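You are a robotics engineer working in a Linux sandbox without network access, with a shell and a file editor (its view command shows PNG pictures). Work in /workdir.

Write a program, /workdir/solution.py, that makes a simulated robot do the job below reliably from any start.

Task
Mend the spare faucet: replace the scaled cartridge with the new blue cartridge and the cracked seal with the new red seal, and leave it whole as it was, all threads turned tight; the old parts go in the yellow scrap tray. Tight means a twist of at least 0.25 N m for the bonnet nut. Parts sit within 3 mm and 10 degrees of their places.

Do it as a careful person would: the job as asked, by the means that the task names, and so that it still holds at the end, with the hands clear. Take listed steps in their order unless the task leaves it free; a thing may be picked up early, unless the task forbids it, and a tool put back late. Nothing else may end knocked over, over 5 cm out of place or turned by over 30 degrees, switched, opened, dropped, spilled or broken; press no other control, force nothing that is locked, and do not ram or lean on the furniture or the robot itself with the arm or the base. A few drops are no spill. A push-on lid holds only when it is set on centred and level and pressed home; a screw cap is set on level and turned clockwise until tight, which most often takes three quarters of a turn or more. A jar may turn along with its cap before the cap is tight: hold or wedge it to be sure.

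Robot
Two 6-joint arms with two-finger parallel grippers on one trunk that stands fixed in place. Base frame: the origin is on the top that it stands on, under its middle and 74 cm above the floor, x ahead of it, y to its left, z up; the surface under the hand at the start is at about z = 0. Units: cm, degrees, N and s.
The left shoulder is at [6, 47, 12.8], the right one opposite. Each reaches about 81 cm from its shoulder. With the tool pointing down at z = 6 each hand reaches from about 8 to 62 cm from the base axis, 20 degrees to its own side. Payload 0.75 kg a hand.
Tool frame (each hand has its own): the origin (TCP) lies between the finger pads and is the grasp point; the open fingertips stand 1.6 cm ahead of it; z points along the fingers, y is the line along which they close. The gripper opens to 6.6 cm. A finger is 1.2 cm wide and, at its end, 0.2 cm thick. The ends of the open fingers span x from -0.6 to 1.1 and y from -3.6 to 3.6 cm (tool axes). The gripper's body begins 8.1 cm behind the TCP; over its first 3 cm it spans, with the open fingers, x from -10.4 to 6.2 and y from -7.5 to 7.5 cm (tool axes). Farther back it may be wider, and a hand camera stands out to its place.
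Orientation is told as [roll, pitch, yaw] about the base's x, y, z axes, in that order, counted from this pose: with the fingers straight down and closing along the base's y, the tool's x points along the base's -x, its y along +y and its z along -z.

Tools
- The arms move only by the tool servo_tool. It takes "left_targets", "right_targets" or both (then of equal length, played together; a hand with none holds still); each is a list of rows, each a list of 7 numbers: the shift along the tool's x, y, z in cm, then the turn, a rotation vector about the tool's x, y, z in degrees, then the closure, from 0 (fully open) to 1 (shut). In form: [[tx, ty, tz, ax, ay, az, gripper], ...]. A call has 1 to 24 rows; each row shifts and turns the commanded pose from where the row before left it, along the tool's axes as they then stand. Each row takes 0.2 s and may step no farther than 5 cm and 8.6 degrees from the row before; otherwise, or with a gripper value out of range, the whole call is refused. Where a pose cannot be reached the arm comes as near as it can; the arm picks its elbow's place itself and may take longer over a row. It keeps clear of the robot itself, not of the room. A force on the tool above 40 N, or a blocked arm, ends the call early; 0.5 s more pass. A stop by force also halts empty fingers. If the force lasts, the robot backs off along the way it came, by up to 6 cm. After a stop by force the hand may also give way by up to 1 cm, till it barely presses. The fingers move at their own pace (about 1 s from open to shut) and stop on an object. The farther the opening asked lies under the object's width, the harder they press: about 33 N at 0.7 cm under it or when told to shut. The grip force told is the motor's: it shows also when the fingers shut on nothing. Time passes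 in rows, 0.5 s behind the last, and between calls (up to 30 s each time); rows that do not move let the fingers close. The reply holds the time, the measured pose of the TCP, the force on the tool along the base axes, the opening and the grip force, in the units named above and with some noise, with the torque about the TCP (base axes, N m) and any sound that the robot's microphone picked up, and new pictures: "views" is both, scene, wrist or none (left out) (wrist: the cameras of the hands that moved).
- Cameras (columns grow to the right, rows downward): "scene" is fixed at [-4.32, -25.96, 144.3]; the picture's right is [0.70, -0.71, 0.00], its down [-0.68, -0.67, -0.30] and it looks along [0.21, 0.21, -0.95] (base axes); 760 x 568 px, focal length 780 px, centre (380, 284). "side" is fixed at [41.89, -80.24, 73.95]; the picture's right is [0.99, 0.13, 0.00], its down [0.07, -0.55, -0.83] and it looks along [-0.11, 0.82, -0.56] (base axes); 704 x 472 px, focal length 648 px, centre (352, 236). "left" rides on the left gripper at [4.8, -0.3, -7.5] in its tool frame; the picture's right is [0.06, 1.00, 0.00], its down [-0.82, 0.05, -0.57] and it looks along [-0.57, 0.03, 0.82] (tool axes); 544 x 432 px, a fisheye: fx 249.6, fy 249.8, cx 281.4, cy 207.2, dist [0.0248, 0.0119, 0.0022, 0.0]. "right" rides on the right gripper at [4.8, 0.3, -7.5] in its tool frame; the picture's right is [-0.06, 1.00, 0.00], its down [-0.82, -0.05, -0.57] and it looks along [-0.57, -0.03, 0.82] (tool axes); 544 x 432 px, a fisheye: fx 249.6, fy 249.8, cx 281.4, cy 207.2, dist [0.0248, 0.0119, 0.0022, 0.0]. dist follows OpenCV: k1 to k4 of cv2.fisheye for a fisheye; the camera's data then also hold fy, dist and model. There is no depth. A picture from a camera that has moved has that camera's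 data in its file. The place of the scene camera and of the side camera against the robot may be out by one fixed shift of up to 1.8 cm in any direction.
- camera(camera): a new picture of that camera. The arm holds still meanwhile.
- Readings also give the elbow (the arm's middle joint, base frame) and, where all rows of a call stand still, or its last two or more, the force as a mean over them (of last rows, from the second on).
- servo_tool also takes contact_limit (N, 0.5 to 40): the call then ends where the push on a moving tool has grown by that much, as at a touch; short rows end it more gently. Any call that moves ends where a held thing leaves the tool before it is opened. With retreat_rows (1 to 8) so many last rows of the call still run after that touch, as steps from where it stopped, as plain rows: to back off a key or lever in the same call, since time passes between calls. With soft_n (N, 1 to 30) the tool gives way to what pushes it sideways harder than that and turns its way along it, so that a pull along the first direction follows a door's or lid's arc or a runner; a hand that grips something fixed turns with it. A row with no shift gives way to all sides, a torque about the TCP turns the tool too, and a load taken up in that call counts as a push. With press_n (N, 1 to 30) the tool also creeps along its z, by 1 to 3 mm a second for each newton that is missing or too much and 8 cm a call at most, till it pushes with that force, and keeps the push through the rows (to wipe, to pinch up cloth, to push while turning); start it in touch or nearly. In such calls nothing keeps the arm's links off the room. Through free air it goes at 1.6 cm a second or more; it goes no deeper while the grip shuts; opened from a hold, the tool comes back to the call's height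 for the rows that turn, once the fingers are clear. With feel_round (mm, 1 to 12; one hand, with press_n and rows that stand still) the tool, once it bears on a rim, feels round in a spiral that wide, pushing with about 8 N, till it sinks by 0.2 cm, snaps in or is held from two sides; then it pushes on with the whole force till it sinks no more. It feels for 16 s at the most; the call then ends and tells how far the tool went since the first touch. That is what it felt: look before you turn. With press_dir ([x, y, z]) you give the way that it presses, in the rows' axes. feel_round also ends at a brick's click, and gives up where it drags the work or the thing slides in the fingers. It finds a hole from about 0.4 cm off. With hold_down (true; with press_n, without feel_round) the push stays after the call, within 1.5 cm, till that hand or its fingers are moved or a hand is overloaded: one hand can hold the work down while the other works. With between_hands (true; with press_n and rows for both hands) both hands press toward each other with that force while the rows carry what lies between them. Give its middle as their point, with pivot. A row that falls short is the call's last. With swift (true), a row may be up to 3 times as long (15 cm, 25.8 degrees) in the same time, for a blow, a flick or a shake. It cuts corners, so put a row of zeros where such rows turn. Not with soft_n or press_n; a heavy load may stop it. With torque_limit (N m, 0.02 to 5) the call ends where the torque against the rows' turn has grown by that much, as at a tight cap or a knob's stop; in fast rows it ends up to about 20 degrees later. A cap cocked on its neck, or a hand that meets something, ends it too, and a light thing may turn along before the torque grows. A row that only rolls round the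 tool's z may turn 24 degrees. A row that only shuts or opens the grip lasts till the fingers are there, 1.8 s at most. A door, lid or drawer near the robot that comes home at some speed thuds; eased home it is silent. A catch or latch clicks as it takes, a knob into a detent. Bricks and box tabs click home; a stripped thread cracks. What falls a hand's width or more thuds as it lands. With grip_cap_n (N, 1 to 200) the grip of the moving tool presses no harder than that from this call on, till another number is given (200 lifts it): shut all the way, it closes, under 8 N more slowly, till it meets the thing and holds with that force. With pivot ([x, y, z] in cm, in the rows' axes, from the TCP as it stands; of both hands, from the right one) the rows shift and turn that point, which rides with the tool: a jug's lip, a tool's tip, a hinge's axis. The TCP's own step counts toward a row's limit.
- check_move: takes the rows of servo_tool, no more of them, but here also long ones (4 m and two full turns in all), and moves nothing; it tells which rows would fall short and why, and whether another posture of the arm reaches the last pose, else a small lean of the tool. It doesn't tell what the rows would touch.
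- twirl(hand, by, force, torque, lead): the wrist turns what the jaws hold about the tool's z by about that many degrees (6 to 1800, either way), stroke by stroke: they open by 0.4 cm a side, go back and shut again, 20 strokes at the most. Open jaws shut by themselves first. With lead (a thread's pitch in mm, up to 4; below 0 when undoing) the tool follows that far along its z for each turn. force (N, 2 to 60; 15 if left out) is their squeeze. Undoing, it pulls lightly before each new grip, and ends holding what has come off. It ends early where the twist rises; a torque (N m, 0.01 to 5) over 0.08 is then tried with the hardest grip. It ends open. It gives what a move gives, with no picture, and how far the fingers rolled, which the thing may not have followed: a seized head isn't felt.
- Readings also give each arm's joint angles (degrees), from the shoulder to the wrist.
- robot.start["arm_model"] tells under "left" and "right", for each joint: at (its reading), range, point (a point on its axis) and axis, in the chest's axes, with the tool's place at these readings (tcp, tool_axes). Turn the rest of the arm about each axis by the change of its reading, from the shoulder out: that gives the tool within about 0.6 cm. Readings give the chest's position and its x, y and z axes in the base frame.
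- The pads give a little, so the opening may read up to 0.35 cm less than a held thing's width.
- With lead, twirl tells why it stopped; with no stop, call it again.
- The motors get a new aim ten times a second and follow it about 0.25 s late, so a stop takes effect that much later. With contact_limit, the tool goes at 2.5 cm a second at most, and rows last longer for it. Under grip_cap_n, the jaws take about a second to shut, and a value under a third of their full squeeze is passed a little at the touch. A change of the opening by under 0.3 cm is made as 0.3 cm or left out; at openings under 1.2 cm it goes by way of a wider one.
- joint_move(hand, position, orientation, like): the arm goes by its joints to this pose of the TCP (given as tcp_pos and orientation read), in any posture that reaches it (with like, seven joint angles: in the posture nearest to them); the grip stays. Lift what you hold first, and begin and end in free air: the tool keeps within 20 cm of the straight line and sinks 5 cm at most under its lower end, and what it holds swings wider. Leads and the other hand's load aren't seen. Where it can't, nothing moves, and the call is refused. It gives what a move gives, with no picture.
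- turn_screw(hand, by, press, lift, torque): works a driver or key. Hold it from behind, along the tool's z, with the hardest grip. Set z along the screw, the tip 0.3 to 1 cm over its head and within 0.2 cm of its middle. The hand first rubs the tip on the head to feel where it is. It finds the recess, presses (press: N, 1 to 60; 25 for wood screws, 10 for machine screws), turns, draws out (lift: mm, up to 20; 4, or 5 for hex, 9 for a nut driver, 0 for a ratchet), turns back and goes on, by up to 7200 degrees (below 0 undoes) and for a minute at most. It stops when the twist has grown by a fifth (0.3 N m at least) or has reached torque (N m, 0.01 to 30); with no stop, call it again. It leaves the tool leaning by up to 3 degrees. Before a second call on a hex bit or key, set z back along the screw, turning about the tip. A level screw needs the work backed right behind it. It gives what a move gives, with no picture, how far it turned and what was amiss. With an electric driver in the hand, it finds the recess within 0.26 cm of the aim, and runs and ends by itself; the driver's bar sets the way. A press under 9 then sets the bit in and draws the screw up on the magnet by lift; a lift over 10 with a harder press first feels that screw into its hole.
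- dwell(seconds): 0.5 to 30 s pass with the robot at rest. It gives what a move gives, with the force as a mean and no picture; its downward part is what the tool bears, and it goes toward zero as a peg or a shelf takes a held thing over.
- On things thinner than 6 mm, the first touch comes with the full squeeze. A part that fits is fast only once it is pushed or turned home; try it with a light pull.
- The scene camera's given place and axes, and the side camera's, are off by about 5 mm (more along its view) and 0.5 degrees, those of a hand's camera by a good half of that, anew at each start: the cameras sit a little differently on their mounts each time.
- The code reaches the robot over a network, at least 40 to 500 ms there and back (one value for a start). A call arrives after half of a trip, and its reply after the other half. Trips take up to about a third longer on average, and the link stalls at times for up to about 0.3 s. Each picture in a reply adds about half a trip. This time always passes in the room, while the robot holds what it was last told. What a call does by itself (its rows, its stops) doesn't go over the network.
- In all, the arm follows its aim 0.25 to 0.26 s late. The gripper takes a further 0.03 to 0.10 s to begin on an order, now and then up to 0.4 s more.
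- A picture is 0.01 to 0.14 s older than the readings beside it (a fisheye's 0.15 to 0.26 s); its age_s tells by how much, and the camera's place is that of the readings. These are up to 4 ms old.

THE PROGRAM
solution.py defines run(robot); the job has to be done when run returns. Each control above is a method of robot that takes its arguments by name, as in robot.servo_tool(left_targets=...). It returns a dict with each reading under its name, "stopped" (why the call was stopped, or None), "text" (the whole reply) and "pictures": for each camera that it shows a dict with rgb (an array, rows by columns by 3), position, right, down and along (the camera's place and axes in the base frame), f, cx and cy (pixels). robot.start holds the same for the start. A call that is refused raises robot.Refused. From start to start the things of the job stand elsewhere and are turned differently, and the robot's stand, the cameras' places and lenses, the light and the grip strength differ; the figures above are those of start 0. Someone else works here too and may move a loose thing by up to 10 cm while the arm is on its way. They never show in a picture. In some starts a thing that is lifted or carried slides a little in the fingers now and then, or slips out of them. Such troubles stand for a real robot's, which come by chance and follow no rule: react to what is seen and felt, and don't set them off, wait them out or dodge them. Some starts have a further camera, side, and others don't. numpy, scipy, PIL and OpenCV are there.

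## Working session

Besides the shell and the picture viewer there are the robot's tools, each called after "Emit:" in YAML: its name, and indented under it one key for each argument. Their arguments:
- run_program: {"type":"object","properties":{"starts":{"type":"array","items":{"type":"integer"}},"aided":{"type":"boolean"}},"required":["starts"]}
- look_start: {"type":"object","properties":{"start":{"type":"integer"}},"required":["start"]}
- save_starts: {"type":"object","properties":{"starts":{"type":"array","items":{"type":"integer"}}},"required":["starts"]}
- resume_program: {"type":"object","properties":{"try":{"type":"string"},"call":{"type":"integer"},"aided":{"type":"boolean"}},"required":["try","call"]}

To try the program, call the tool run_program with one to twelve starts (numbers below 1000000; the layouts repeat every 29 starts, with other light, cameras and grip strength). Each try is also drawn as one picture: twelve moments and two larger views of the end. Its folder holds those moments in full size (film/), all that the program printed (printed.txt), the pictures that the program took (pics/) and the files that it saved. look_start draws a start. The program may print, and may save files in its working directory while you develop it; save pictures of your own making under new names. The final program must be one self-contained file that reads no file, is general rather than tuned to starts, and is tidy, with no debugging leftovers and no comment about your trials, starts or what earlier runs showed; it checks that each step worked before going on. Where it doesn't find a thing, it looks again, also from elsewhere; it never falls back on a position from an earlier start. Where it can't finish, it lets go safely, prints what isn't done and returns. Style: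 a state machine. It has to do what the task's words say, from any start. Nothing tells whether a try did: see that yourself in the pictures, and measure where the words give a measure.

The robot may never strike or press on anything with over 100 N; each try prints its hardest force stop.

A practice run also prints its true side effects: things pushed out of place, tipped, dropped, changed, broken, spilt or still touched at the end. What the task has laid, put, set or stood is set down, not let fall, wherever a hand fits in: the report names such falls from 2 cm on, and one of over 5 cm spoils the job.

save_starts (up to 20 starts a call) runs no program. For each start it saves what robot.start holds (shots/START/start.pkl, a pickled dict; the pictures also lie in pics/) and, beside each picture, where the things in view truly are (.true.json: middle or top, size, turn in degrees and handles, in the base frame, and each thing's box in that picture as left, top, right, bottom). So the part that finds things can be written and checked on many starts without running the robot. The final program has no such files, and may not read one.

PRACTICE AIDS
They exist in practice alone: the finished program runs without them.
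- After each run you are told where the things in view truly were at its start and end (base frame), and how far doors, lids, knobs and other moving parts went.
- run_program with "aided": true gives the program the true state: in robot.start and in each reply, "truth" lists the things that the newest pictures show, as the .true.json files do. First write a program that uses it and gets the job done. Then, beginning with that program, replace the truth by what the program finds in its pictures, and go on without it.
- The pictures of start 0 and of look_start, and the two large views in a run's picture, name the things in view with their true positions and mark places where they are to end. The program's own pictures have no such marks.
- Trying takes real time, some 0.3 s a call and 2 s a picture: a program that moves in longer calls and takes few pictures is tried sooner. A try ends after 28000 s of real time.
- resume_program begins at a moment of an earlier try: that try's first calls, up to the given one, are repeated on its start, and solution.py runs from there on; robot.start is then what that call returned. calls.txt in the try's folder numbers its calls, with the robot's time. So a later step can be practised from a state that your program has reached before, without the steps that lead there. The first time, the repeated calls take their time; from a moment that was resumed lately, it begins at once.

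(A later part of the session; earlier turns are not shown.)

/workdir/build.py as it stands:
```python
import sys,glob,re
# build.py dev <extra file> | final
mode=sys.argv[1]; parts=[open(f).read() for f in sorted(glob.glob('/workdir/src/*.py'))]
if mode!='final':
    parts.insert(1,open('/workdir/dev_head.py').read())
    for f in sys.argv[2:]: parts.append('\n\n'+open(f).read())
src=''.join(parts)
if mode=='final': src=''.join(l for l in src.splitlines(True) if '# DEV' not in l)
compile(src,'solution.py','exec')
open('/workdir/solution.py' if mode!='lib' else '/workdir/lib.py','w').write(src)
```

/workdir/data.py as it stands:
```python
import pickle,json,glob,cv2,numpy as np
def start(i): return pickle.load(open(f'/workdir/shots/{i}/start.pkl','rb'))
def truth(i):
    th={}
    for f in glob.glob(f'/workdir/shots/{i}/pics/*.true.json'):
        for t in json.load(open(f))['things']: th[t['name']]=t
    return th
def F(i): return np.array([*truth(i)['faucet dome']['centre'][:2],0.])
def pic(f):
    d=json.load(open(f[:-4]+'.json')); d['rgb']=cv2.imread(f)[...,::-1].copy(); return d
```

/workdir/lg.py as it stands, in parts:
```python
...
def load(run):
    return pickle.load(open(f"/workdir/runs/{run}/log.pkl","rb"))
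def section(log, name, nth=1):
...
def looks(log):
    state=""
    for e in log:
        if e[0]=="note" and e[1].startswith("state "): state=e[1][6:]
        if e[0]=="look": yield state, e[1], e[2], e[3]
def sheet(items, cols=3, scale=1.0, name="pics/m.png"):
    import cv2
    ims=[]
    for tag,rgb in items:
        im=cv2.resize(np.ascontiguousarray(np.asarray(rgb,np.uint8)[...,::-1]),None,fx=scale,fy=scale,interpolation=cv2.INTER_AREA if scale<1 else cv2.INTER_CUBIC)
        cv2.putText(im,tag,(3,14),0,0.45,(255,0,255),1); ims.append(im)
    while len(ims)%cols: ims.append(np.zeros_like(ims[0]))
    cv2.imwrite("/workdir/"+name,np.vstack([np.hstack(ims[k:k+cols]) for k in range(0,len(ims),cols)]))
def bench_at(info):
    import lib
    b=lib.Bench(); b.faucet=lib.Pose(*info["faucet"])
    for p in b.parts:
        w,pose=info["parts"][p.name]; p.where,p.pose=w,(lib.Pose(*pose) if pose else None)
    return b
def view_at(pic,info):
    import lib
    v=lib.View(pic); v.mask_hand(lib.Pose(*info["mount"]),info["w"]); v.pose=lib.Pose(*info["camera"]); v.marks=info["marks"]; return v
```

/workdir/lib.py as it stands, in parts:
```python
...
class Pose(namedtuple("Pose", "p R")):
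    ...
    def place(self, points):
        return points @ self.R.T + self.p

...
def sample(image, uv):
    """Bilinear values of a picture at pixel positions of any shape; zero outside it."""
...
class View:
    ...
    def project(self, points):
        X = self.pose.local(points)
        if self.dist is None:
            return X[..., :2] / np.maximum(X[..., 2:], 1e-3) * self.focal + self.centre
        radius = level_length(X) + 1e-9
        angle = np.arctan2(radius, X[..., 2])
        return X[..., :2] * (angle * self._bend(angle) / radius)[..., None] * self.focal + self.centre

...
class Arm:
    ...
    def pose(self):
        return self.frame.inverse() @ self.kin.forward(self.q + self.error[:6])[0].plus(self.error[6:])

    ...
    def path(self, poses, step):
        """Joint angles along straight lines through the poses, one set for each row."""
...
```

```bash
cd /workdir && cat fake.py lg.py fr.py; ls runs; nproc; free -g
```

```text
"""Kinematic stand-in with perfect sight, for dry runs: catches crashes, unreachable poses, lack of room, bad rows."""
import numpy as np, os, sys, json, importlib.util, io, time, traceback
from scipy.spatial.transform import Rotation as Rot
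import data
class Refused(Exception): pass
class Fake:
    Refused=Refused
    def __init__(s,i,L,seed=None):
        s.L=L; s.start=data.start(i); T=data.truth(i); s.F=data.F(i); s.notes=[]
        s.kin={h:L.Kinematics(s.start,h) for h in ('left','right')}; s.q={h:s.kin[h].home.copy() for h in s.kin}
        s.c={h:s.kin[h].forward(s.q[h])[0] for h in s.kin}; s.w={h:6.6 for h in s.kin}; s.t=0; s.n=0; s.pics=0
        s.b=b=L.Bench(); b.tray.where,b.tray.pose='loose',L.upright(8,20.5,.87); b.seal.where,b.seal.pose='loose',L.upright(-4,-24,1.7)
        c=[t for n,t in T.items() if 'blue cart' in n][0]; p=np.array(c['centre'])-s.F; s.rng=np.random.RandomState(seed or 0); s.seed=seed
        b.cartridge.where='loose'
        yaw=c['yaw']+90 if seed is None else s.rng.uniform(0,360)
        b.cartridge.pose=L.upright(p[0],p[1],c['foot_top_z'][0],yaw) if c['tilt']<5 else L.Pose(p+[3.75,0,0],L.rot_z(180)@L.rot_y(90)@L.rot_z(70))
        s.held={h:None for h in s.kin}; s.turns=0.; s.heard=''
    def tool(s,h): return s.kin[h].forward(s.q[h])[0].plus(-s.F)
    def world(s,part):
        if part.where=='hand': return s.tool([h for h in s.held if s.held[h] is part][0])@part.pose
        return s.b.pose_of(part)
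    def twin(s,part): return [p for p in s.b.parts if p.name==part.name][0]
    def rep(s,views=None,stopped=None):
        r=dict(s.start); r['t']=round(s.t,1); r['text']=s.heard; s.heard=''; r['stopped']=stopped; s.n+=1
        for h in s.kin:
            p,R=s.kin[h].forward(s.q[h])[0]; r[h+'_tcp_pos']=list(p); r[h+'_orientation']=list(Rot.from_matrix(R@np.diag([-1,1,-1])).as_euler('xyz',degrees=True))
            r[h+'_joint angles']=list(np.degrees(np.insert(s.q[h],2,0))); r[h+'_width']=s.w[h]
        s.pics+=bool(views); return r
    def say(s,*a):
        a=' '.join(str(x) for x in a)
        if not s.notes or s.notes[-1][:22]!=a[:22]: s.notes.append(a); s.L.dbg('!!!',a)
    def floor(s,part,pose):
        if np.hypot(*pose.p[:2])<1: return 10.9 if part is s.b.nut else part.seat
        return s.b.ground(pose.p,part)
    def servo_tool(s,left_targets=None,right_targets=None,views=None,**k):
        L,b=s.L,s.b; h,rows=('left',left_targets) if left_targets else ('right',right_targets); stopped=None
        assert 1<=len(rows)<=24; json.dumps([rows,k])
        if k.get('press_n',0)>20: s.heard='heard: snap'
        for r in rows:
            assert np.linalg.norm(r[:3])<=5 and np.linalg.norm(r[3:6])<=(24 if r[3]==r[4]==0 else 8.6) and 0<=r[6]<=1,r
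            s.c[h]=goal=s.c[h]@L.Pose(np.array(r[:3]),L.rot(np.radians(r[3:6]))); part=s.held[h]; s.t+=.2
            if part and r[6]<.99:
                pose=s.world(part); s.held[h]=None; on=np.hypot(*pose.p[:2])<1; low=pose.place(part.points)[:,2].min()-s.floor(part,pose)
                if low>.4: s.say('dropped',part.name,low)
                if on and part.symmetry and abs(L.wrap(pose.yaw))>8: s.say('WRONG YAW',part.name,pose.yaw)
                part.where,part.pose=('faucet',L.upright(z=pose.p[2])) if on else ('loose',pose); part=None
            if part is b.nut and np.hypot(*s.world(part).p[:2])<1 and s.world(part).p[2]<11 and abs(r[5])>.5 and r[3]==0:
                s.turns=min(s.turns-r[5]/360,4.4)
                if s.turns<0 and 'torque_limit' in k: s.turns=0; stopped='torque'; s.c[h]=s.kin[h].forward(s.q[h])[0]; break
                part.pose=(s.tool(h).inverse()@s.world(part).at_height(10.3+s.turns*.6/4.4))
            elif part:
                pose=goal.plus(-s.F)@part.pose; low=pose.place(part.points)[:,2].min()-s.floor(part,pose)
                if part is b.nut and s.turns<4.39: goal=goal.at_height(s.tool(h).p[2])
                elif low<0: goal=goal.plus(-low*L.UP)
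            s.q[h],m=s.kin[h].inverse(goal,s.q[h]); lim=s.kin[h].limits
            if m>0.5 or (s.q[h]<lim[:,0]).any() or (s.q[h]>lim[:,1]).any(): s.say('short',h,round(m,2),(goal.p-s.F).round(1),np.degrees(s.q[h]).round())
            if abs(np.degrees(s.q[h][4]))<7: s.say('singular',h,(goal.p-s.F).round(1),np.degrees(s.q[h]).round())
            t=s.tool(h)
            if not part:
                s.w[h]=6.6*(1-r[6])
                if r[6]>.99:
                    best=[(L.level_length(b.pose_of(p).local(t.place(p.pad))),abs(b.pose_of(p).local(t.place(p.pad))[2]-p.hold),p) for p in b.parts[:-1] if p.where in('faucet','loose')]
                    best=sorted([x for x in best if x[0]<.5 and x[1]<(1.8 if x[2].height>7 else .8)],key=lambda x:b.parts.index(x[2]))
                    if best: p=best[0][2]; p.pose,p.where=t.inverse()@b.pose_of(p),'hand'; s.held[h]=p; s.w[h]=1.9 if p.height>7 and best[0][1]>1 else p.width-.1
            for p in b.at('loose')+b.at('faucet')+[None]:
                pts=b.pose_of(p).place(p.points) if p else np.vstack([L.BODY.edges[::29,:3],L.SLAB_RIM[0]])
                near=np.abs(t.local(pts)[:,1])<s.w[h]/2+.25; near&=t.local(pts)[:,2]>-5
                if (~near).any() and L.clearance(t,s.w[h],pts[~near])<.01 and not (p and p.where=='faucet' and np.hypot(*t.p[:2])<1.5): s.say('hand hits',p.name if p else 'body',t.p.round(1))
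                if part and np.hypot(*s.world(part).p[:2])>.6 and np.linalg.norm(s.world(part).place(part.points)[:,None]-pts,axis=-1).min()<.3 and not (p is b.tray and b.in_tray(s.world(part).p,1.5)): s.say('load hits',p.name if p else 'body',t.p.round(1))
            if t.place(L.HAND_CORNERS)[:,2].min()<0: s.say('floor',t.p.round(1))
        s.t+=0.6+.2*bool(views); return s.rep(views,stopped)
    def camera(s,camera): s.t+=0.3; return s.rep(True)
    def check_move(s,**k):
        s.t+=.2; rows=list(k.values())[0]; assert len(rows)<=24; return dict(text='fine')
def load(i,seed):
    sp=importlib.util.spec_from_file_location('sol',os.environ.get('SOL','/workdir/solution.py')); L=importlib.util.module_from_spec(sp); sp.loader.exec_module(L)
    L.Arm.FRICTION=np.zeros(6)+1e-4; L.dump=lambda r:None; f=Fake(i,L,seed); L.START=1; B=L.Bench
    class V:
        def __init__(s,p=None): s.pose=L.upright(); s.marks=np.ones(3)*50
        def posed(s,p): return s
    L.View=V; L.find_board=lambda v:(L.upright(*f.F),.9); L.Arm.look=lambda s,p=None:V(); L.logged=lambda *a:None
    B.sight_faucet=lambda s,v,c=None:True
    def loose(s,v,part,slack=.5):
        t=f.twin(part); w=f.world(t)
        if np.linalg.norm(w.p-part.pose.p)>1.5: return False
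        part.pose=part.pose.plus(w.p-part.pose.p); return True
    B.sight_loose=loose
    def held(s,v,arm): arm.held.pose=L.Pose(f.twin(arm.held).pose.p,arm.held.pose.R)
    B.sight_held=held
    B.sight_lug=lambda s,v,pose:.5*round(np.cos(np.radians(pose.yaw-f.world(f.b.cartridge).yaw)))
    B.gauge=lambda s,v,part,*a,**k:(f.world(f.twin(part)).p[2],.6*(np.hypot(*f.world(f.twin(part)).p[:2])<1))
    B.tinted_spots=lambda s,v,part:[f.world(f.twin(part)).place(L.UP*2)]
    def search(s,v,part,c,r):
        w=f.world(f.twin(part)); ok=L.level_length(w.p-c)<r+2.5
        return (w@L.upright(yaw=-90*(w.yaw%360//90)) if part.symmetry==90 and w.tilt<5 else w),.6*ok
    B.search=search
    def tray(s,v,anew=False): s.tray.where,s.tray.pose='loose',f.b.tray.pose; return True
    B.sight_tray=tray
    return L,f
def one(a):
    i,seed=(int(a),None) if ':' not in a else [int(x) for x in a.split(':')]
    L,f=load(i,seed); out=io.StringIO(); L.DBG[:]=[out]; t0=time.process_time(); so=sys.stdout; sys.stdout=pr=io.StringIO()
    L.run(f); sys.stdout=so; open('/tmp/fake_%s.txt'%a,'w').write(out.getvalue())
    park=[l.split('[')[1].split(']')[0].split()[:2]+[l.split('] ')[1].split()[0]] for l in out.getvalue().splitlines() if l.startswith('== down')]
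    return '@@ %s t %.0f calls %d pics %d cpu %.0f | %s | %s | %s'%(a,f.t,f.n,f.pics,time.process_time()-t0,' '.join('%.0f,%.0f%s'%(float(x),float(y),h) for x,y,h in park),pr.getvalue().strip().replace('\n',' / ')[-330:].replace('The faucet is mended.','OK'),f.notes[:5] or '')
if __name__=='__main__':
    os.environ['OMP_NUM_THREADS']='1'
    from multiprocessing import Pool
    for r in Pool(min(os.cpu_count(),8)).imap(one,sys.argv[1:]): print(r,flush=True)
"""loader for the new log format"""
import pickle, numpy as np, sys
np.set_printoptions(precision=2, suppress=True, linewidth=220)
def load(run):
    return pickle.load(open(f"/workdir/runs/{run}/log.pkl","rb"))
def section(log, name, nth=1):
    out, on, k = [], False, 0
    for e in log:
        if e[0]=="note" and e[1].startswith("state "):
            on = False
            if e[1]=="state "+name:
                k += 1; on = (k==nth or nth==0)
        if on: out.append(e)
    return out
def looks(log):
    state=""
    for e in log:
        if e[0]=="note" and e[1].startswith("state "): state=e[1][6:]
        if e[0]=="look": yield state, e[1], e[2], e[3]
def sheet(items, cols=3, scale=1.0, name="pics/m.png"):
    import cv2
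    ims=[]
    for tag,rgb in items:
        im=cv2.resize(np.ascontiguousarray(np.asarray(rgb,np.uint8)[...,::-1]),None,fx=scale,fy=scale,interpolation=cv2.INTER_AREA if scale<1 else cv2.INTER_CUBIC)
        cv2.putText(im,tag,(3,14),0,0.45,(255,0,255),1); ims.append(im)
    while len(ims)%cols: ims.append(np.zeros_like(ims[0]))
    cv2.imwrite("/workdir/"+name,np.vstack([np.hstack(ims[k:k+cols]) for k in range(0,len(ims),cols)]))
def bench_at(info):
    import lib
    b=lib.Bench(); b.faucet=lib.Pose(*info["faucet"])
    for p in b.parts:
        w,pose=info["parts"][p.name]; p.where,p.pose=w,(lib.Pose(*pose) if pose else None)
    return b
def view_at(pic,info):
    import lib
    v=lib.View(pic); v.mask_hand(lib.Pose(*info["mount"]),info["w"]); v.pose=lib.Pose(*info["camera"]); v.marks=info["marks"]; return v
from lg import *
from lib import *
def track(run):
    st, log = load(run)
    kin={s:Kinematics(st,s) for s in ("left","right")}
    def getq(r,s): return kin[s].inverse(read_pose(r,s), np.radians(r[s+"_joint angles"])[Kinematics.JOINTS])[0]
    q={s:getq(st,s) for s in kin}; cmd={s:read_pose(st,s) for s in kin}; c=dict(q)
    out=[]; state=""
    for e in log:
        if e[0]=="note" and e[1].startswith("state"): state=e[1][6:]
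        if e[0]!="call": continue
        _,s,rows,opt,r,pose=e
        cs=[c[s]]
        for row in rows:
            cmd[s]=cmd[s]@Pose(np.array(row[:3]),rot(np.radians(row[3:6])))
            cs.append(kin[s].inverse(cmd[s],cs[-1])[0])
        qn=getq(r,s); odd=bool(r["stopped"]) or "press_n" in opt or "out of reach" in r["text"]
        out.append(dict(s=s,t=r["t"],state=state,q0=q[s],q1=qn,c=np.array(cs),odd=odd,opt=opt,r=r,pose=Pose(*pose),n=len(rows)))
        q[s]=qn; c[s]=cs[-1]
        if odd: cmd[s]=read_pose(r,s); c[s]=qn
    return out
if __name__=="__main__":
    T=track(sys.argv[1])
    for m in T:
        if m["state"] in sys.argv[2:]:
            print("%6.1f"%m["t"],m["s"][0],"%2d"%m["n"],"dc",np.degrees(m["c"][-1]-m["c"][0]),"dq",np.degrees(m["q1"]-m["q0"]),"c-q",np.degrees(m["c"][-1]-m["q1"]),"z %.2f"%m["pose"].p[2],"ODD"*m["odd"],*m["opt"])
003_start1
004_start1
005_start15
005_start17
005_start3
006_start1
006_start15
006_start20
006_start22
006_start3
006_start5
007_start20
007_start25
007_start3
007_start5
007_start6
007_start7
008_start0
008_start15
008_start17
008_start2
008_start20
008_start23
008_start26
008_start3
008_start4
008_start6
008_start8
008_start9
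009_start0
009_start2
009_start3
009_start4
2
               total        used        free      shared  buff/cache   available
Mem:               3           0           3           0           0           3
Swap:              0           0           0
```

```bash
cd /workdir && for s in runs/008_start*; do echo $s; grep -E "######|TROUBLE" $s/dbg.txt | awk '{printf "%s(%s) ", $2, $5}' | cut -c1-900; echo; done
```

```text
runs/008_start0
survey(0) lever_off(3.0) dome_off(32.2) undo_nut(61.9) nut_off(146.9) scrap_seal(175.4) scrap_cartridge(240.8) ready_cartridge(270.6) fit_cartridge(280.6) fit_cartridge(hand) fit_cartridge(286.9) fit_cartridge(hand) fit_cartridge(286.9) fit_cartridge(hand) fit_cartridge(286.9) fit_cartridge(hand) fit_cartridge(286.9) fit_cartridge(hand) fit_cartridge(286.9) fit_cartridge(hand) fit_cartridge(286.9) fit_cartridge(hand) 

runs/008_start15
survey(0) lever_off(2.6) dome_off(24.1) undo_nut(46.8) nut_off(120.2) scrap_seal(143.9) scrap_cartridge(185.8) ready_cartridge(211.9) ready_cartridge(248.1) fit_cartridge(255.7) fit_seal(285.1) nut_on(317.7) tighten_nut(354.3) dome_on(443.9) lever_on(486.8) lever_on(hand) lever_on(486.8) lever_on(hand) lever_on(486.8) lever_on(hand) lever_on(486.8) lever_on(hand) lever_on(486.8) lever_on(hand) lever_on(486.8) lever_on(hand) lever_on(486.8) lever_on(hand) 

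runs/008_start17
survey(0) lever_off(5.0) dome_off(25.7) undo_nut(47.2) nut_off(121.6) scrap_seal(143.8) scrap_cartridge(173.8) ready_cartridge(196.9) fit_cartridge(204.3) fit_seal(241.5) fit_seal(seal) fit_seal(247.7) nut_on(276.2) tighten_nut(317.8) dome_on(407.8) lever_on(467.9) lever_on(hand) lever_on(531.2) check(543.6) 

runs/008_start2
survey(0) lever_off(5.4) dome_off(28.6) undo_nut(51.3) nut_off(125.5) scrap_seal(150.0) scrap_seal(seal) scrap_seal(166.1) scrap_seal(seal) scrap_seal(168.7) scrap_seal(hand) scrap_seal(221.4) scrap_seal(hand) scrap_seal(230.5) scrap_seal(hand) scrap_seal(238.2) scrap_seal(hand) scrap_seal(244.7) scrap_seal(hand) 

runs/008_start20
survey(0) lever_off(4.9) dome_off(25.9) undo_nut(47.2) nut_off(118.7) scrap_seal(143.1) scrap_cartridge(168.8) ready_cartridge(192.7) fit_cartridge(201.9) fit_seal(230.8) nut_on(274.7) tighten_nut(307.2) dome_on(423.9) lever_on(469.8) lever_on(hand) lever_on(534.4) lever_on(hand) lever_on(550.8) check(586.0) 

runs/008_start23
survey(0) lever_off(3.5) dome_off(28.6) undo_nut(51.5) nut_off(126.8) scrap_seal(150.6) scrap_cartridge(206.6) ready_cartridge(233.5) fit_cartridge(246.4) fit_seal(279.8) fit_seal(hand) fit_seal(326.1) nut_on(355.6) tighten_nut(393.8) dome_on(521.2) lever_on(575.8) check(652.6) 

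runs/008_start26
survey(0) lever_off(5.6) dome_off(30.0) undo_nut(57.3) nut_off(134.2) scrap_seal(162.7) scrap_seal(seal) scrap_seal(213.6) scrap_seal(seal) scrap_seal(216.7) scrap_cartridge(255.3) scrap_cartridge(is) scrap_cartridge(273.4) scrap_cartridge(is) scrap_cartridge(277.9) ready_cartridge(290.7) fit_cartridge(301.3) fit_seal(343.1) nut_on(388.0) tighten_nut(451.7) dome_on(580.3) lever_on(629.2) check(681.0) 

runs/008_start3
survey(0) lever_off(5.6) dome_off(29.0) undo_nut(55.8) nut_off(138.3) scrap_seal(164.6) scrap_seal(is) scrap_seal(205.6) scrap_cartridge(220.2) ready_cartridge(246.9) fit_cartridge(262.0) fit_seal(301.2) fit_seal(hand) fit_seal(311.2) nut_on(354.7) tighten_nut(396.1) dome_on(512.9) lever_on(569.3) check(620.8) 

runs/008_start4
survey(0) lever_off(5.4) dome_off(28.3) undo_nut(52.9) nut_off(128.8) scrap_seal(153.5) scrap_cartridge(182.8) ready_cartridge(206.9) ready_cartridge(hand) ready_cartridge(212.3) ready_cartridge(hand) ready_cartridge(212.3) ready_cartridge(hand) ready_cartridge(212.3) ready_cartridge(hand) ready_cartridge(212.3) ready_cartridge(hand) ready_cartridge(212.3) ready_cartridge(hand) ready_cartridge(212.3) ready_cartridge(hand) 

runs/008_start6
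survey(0) lever_off(2.6) dome_off(23.2) undo_nut(44.5) nut_off(115.9) scrap_seal(138.7) scrap_cartridge(167.1) ready_cartridge(189.7) fit_cartridge(197.3) fit_seal(232.7) nut_on(276.0) tighten_nut(315.9) dome_on(415.4) lever_on(464.5) check(514.8) 

runs/008_start8
survey(0) lever_off(5.1) dome_off(27.6) undo_nut(49.5) nut_off(123.5) undo_nut(135.2) nut_off(163.2) scrap_seal(186.6) scrap_cartridge(212.8) ready_cartridge(236.1) ready_cartridge(hand) ready_cartridge(241.1) ready_cartridge(hand) ready_cartridge(241.1) ready_cartridge(hand) ready_cartridge(241.1) ready_cartridge(hand) ready_cartridge(241.1) ready_cartridge(hand) ready_cartridge(241.1) ready_cartridge(hand) ready_cartridge(241.1) ready_cartridge(hand) 

runs/008_start9
survey(0) lever_off(5.6) dome_off(29.7) undo_nut(55.4) nut_off(145.5) nut_off(nut) nut_off(162.3) scrap_seal(188.3) scrap_seal(seal) scrap_seal(204.8) scrap_seal(hand) scrap_seal(256.1) scrap_seal(hand) scrap_seal(256.1) scrap_seal(hand) scrap_seal(256.1) scrap_seal(hand) scrap_seal(256.1) scrap_seal(hand) scrap_seal(256.1) scrap_seal(hand) 
```

```bash
cd /workdir && python3 build.py lib && cat > t10.py <<'E'
from lg import *
from lib import *
st,log=load("008_start17")
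n=0
for k,e in enumerate(log):
    if e[0]=="call" and "press_n" in e[3]:
        t=[l for l in e[4]["text"].split("\n") if not l.startswith(("left_","right_","chest","t:","left j","right j"))]
        print(e[3].get("press_n"),e[3].get("feel_round"),e[4]["stopped"],t, e[4][e[1]+"_wrist_force"])
        n+=1
        if n==1: print(e[4].keys())
st,log=load("008_start23")
last=None
for state,side,pic,info in looks(log):
    for n,t in info["truth"].items():
        if "red seal" in n and t["new"]:
            s=(state,tuple(np.round(t["c"],1)),t["tilt"],tuple(t["foot_top_z"]))
            if s!=last and state!="fit_seal": print(info["n"],s)
            last=s
E
python3 t10.py | cut -c1-420
```

```text
6 None None [] [-5.7, -11.3, 5.0]
dict_keys(['stopped', 'text', 't', 'left_tcp_pos', 'left_orientation', 'left_wrist_force', 'left_mean force', 'left_ft_torque', 'left_width', 'left_grip_force', 'left_joint angles', 'left_elbow', 'right_tcp_pos', 'right_orientation', 'right_wrist_force', 'right_mean force', 'right_ft_torque', 'right_width', 'right_grip_force', 'right_joint angles', 'right_elbow', "right joints allow a turn about the tool's z of", 'ch
6 None None [] [1.0, 1.6, 8.8]
8 None None [] [1.6, -3.7, 7.8]
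12 4 stopped in row 7 (left hand): it sank and bears again, or is held from two sides; the commanded pose is now the measured one ['the left tool went since the first touch: [0.27, -0.14, -0.63]', 'stopped in row 7 (left hand): it sank and bears again, or is held from two sides; the commanded pose is now the measured one'] [-1.8, 4.3, -1.7]
6 None None [] [-1.1, 0.3, 8.1]
6 None None [] [-3.8, 5.3, 8.9]
26 None None [] [-1.0, 1.3, 27.4]
30 None None ['heard: snap'] [-1.2, 0.9, 32.2]
6 None None [] [-1.8, 2.6, 4.9]
26 None None [] [1.2, -2.3, 26.8]
30 None None [] [1.3, -2.7, 30.7]
26 None None ['heard: snap'] [-0.4, 0.8, 26.6]
0 ('survey', (np.float64(-4.0), np.float64(-24.0), np.float64(1.9)), 0, (1.7, 2.1))
3 ('lever_off', (np.float64(-4.0), np.float64(-24.0), np.float64(1.9)), 0, (1.7, 2.1))
19 ('dome_off', (np.float64(-4.0), np.float64(-24.0), np.float64(1.9)), 0, (1.7, 2.1))
32 ('undo_nut', (np.float64(-4.0), np.float64(-24.0), np.float64(1.9)), 0, (1.7, 2.1))
64 ('nut_off', (np.float64(-4.0), np.float64(-24.0), np.float64(1.9)), 0, (1.7, 2.1))
80 ('scrap_seal', (np.float64(-4.0), np.float64(-24.0), np.float64(1.9)), 0, (1.7, 2.1))
117 ('scrap_cartridge', (np.float64(-4.0), np.float64(-24.0), np.float64(1.9)), 0, (1.7, 2.1))
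136 ('ready_cartridge', (np.float64(-4.0), np.float64(-24.0), np.float64(1.9)), 0, (1.7, 2.1))
141 ('fit_cartridge', (np.float64(-4.0), np.float64(-24.0), np.float64(1.9)), 0, (1.7, 2.1))
215 ('nut_on', (np.float64(0.1), np.float64(0.0), np.float64(12.9)), 16, (12.2, 13.6))
221 ('nut_on', (np.float64(0.1), np.float64(0.0), np.float64(12.9)), 15, (12.2, 13.6))
238 ('nut_on', (np.float64(0.1), np.float64(0.0), np.float64(12.5)), 0, (12.3, 12.7))
242 ('tighten_nut', (np.float64(0.1), np.float64(0.0), np.float64(12.5)), 0, (12.3, 12.7))
251 ('tighten_nut', (np.float64(0.0), np.float64(-0.1), np.float64(12.5)), 0, (12.3, 12.7))
295 ('dome_on', (np.float64(0.0), np.float64(-0.1), np.float64(12.5)), 0, (12.3, 12.7))
336 ('lever_on', (np.float64(0.0), np.float64(-0.1), np.float64(12.5)), 0, (12.3, 12.7))
382 ('lever_on', (np.float64(0.0), np.float64(0.0), np.float64(12.5)), 0, (12.3, 12.7))
390 ('lever_on', (np.float64(0.1), np.float64(-0.2), np.float64(12.5)), 0, (12.3, 12.7))
393 ('check', (np.float64(0.1), np.float64(-0.2), np.float64(12.5)), 0, (12.3, 12.7))
```

```bash
cd /workdir && cat > t11.py <<'E'
from lg import *
from lib import *
import glob,os
for d in sorted(glob.glob("runs/008_start*")):
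    st,log=load(os.path.basename(d)); vals={}
    for state,side,pic,info in looks(log):
        b=bench_at(info); v=None
        for p,t in ((b.old_seal,redness),(b.seal,redness),(b.old_cartridge,blueness),(b.cartridge,blueness)):
            if p.where=="loose" and np.linalg.norm(info["camera"][0]-p.pose.p)<26:
                v=v or view_at(pic,info)
                uv=v.project(p.pose.place(p.points*[.84,.84,1]))
                if sample(v.clear,uv).mean()>.9:
                    vals.setdefault(p.name,[]).append(np.percentile(t(*sample(v.soft,uv).T),75))
    print(d[9:],*["%s %d %s"%(k[:11],len(x),np.percentile(x,[0,50,100])) for k,x in sorted(vals.items())])
E
python3 t11.py
```

```text
start0 cracked sea 3 [-0.08 -0.08 -0.03] new cartrid 1 [0.3 0.3 0.3] scaled cart 1 [-0.42 -0.42 -0.42]
start15 cracked sea 3 [-0.04 -0.03 -0.02] new cartrid 8 [0.16 0.22 0.28] new seal 2 [0.37 0.43 0.49] scaled cart 3 [-0.49 -0.48 -0.48]
start17 cracked sea 11 [-0.17 -0.05  0.01] new cartrid 3 [0.18 0.22 0.23] new seal 4 [0.46 0.49 0.5 ] scaled cart 7 [-0.52 -0.46 -0.42]
start2 new cartrid 2 [0.2  0.21 0.21]
start20 cracked sea 10 [-0.19 -0.02 -0.01] new cartrid 3 [0.17 0.21 0.21] new seal 2 [0.49 0.5  0.51] scaled cart 4 [-0.49 -0.47 -0.46]
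start23 cracked sea 5 [-0.09 -0.06 -0.04] new cartrid 4 [0.17 0.23 0.25] new seal 2 [0.49 0.5  0.51] scaled cart 3 [-0.52 -0.47 -0.46]
start26 cracked sea 11 [-0.13  0.01  0.03] new cartrid 3 [0.25 0.29 0.29] new seal 2 [0.49 0.49 0.5 ] scaled cart 4 [-0.82 -0.74 -0.68]
start3 cracked sea 9 [-0.14 -0.08 -0.03] new cartrid 4 [0.17 0.21 0.25] new seal 4 [0.36 0.47 0.48] scaled cart 8 [-0.59 -0.53 -0.49]
start4 cracked sea 3 [-0.09 -0.06 -0.05] scaled cart 1 [-0.45 -0.45 -0.45]
start6 cracked sea 7 [-0.05 -0.    0.  ] new cartrid 3 [0.24 0.25 0.28] new seal 2 [0.52 0.52 0.53] scaled cart 3 [-0.53 -0.51 -0.49]
start8 cracked sea 3 [-0.04 -0.   -0.  ] scaled cart 1 [-0.54 -0.54 -0.54]
start9
```

```bash
cd /workdir && grep -nE "SEARCH bonnet|loose bonnet|TROUBLE nut|== find" runs/008_start9/dbg.txt | cut -c1-200 | head; cat > t12.py <<'E'
from lg import *
from lib import *
st,log=load("008_start9")
items=[]
for state,side,pic,info in looks(section(log,"nut_off",2)):
    b=bench_at(info); v=view_at(pic,info)
    t=[t for n,t in info["truth"].items() if "nut" in n][0]
    uv=v.project(t["c"]).astype(int); print(info["n"],b.nut.where,t["c"],t["tilt"],uv)
    x,y=np.clip(uv,70,[474,362]); items.append((str(info["n"]),pic["rgb"][y-70:y+70,x-70:x+70]))
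sheet(items[:4],4,2.0)
E
python3 t12.py
```

```text
120:TROUBLE nut_off the bonnet nut slipped from the hand
122:== find bonnet nut t 164.4 #76 l [-0.   25.31 12.79] h-11 l20 w 5.69 F [-1.7, 1.4, -1.4] -0.11
126:  SEARCH bonnet nut 3 False 0.18 [ 5.34 25.2   0.71] 1 0.17 [ 5.05 25.34  1.26] 14 T [-0.3 16.6  0.9] -48/180
127:  SEARCH bonnet nut 3 True 0.33 [ 5.75 27.05  3.07] -86 0.32 [ 5.69 27.11  3.32] -88 T [-0.3 16.6  0.9] -48/180
131:  SEARCH bonnet nut 12 False 0.43 [-0.29 16.52  0.53] 1 0.42 [-0.28 16.62  0.8 ] -1 T [-0.3 16.6  0.9] -48/180
132:  SEARCH bonnet nut 12 True 0.43 [-0.14 18.71  2.93] -94 0.41 [-0.14 18.76  3.01] -94 T [-0.3 16.6  0.9] -48/180
136:  SEARCH bonnet nut 3 False 0.26 [-0.4  16.74  0.58] -0 0.25 [-0.27 16.61  0.35] -6 T [-0.3 16.6  0.9] -48/180
137:  SEARCH bonnet nut 3 True 0.24 [-0.22 18.42  3.15] -102 0.23 [-0.18 18.42  3.13] -103 T [-0.3 16.6  0.9] -48/180
141:  SEARCH bonnet nut 12 False 0.50 [-0.23 16.62  0.93] -3 0.48 [-0.24 16.62  0.9 ] -2 T [-0.3 16.6  0.9] -48/180
142:  SEARCH bonnet nut 12 True 0.41 [-0.95 18.64  3.25] -71 0.40 [-0.93 18.69  3.34] -72 T [-0.3 16.6  0.9] -48/180
78 None [-0.3 16.6  2.3] 180 [201 171]
80 None [-0.3 16.6  2.3] 180 [264 154]
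82 None [-0.3 16.6  2.3] 180 [271 114]
84 None [-0.3 16.6  2.3] 180 [216 124]
86 None [-0.3 16.6  2.3] 180 [275 111]
```

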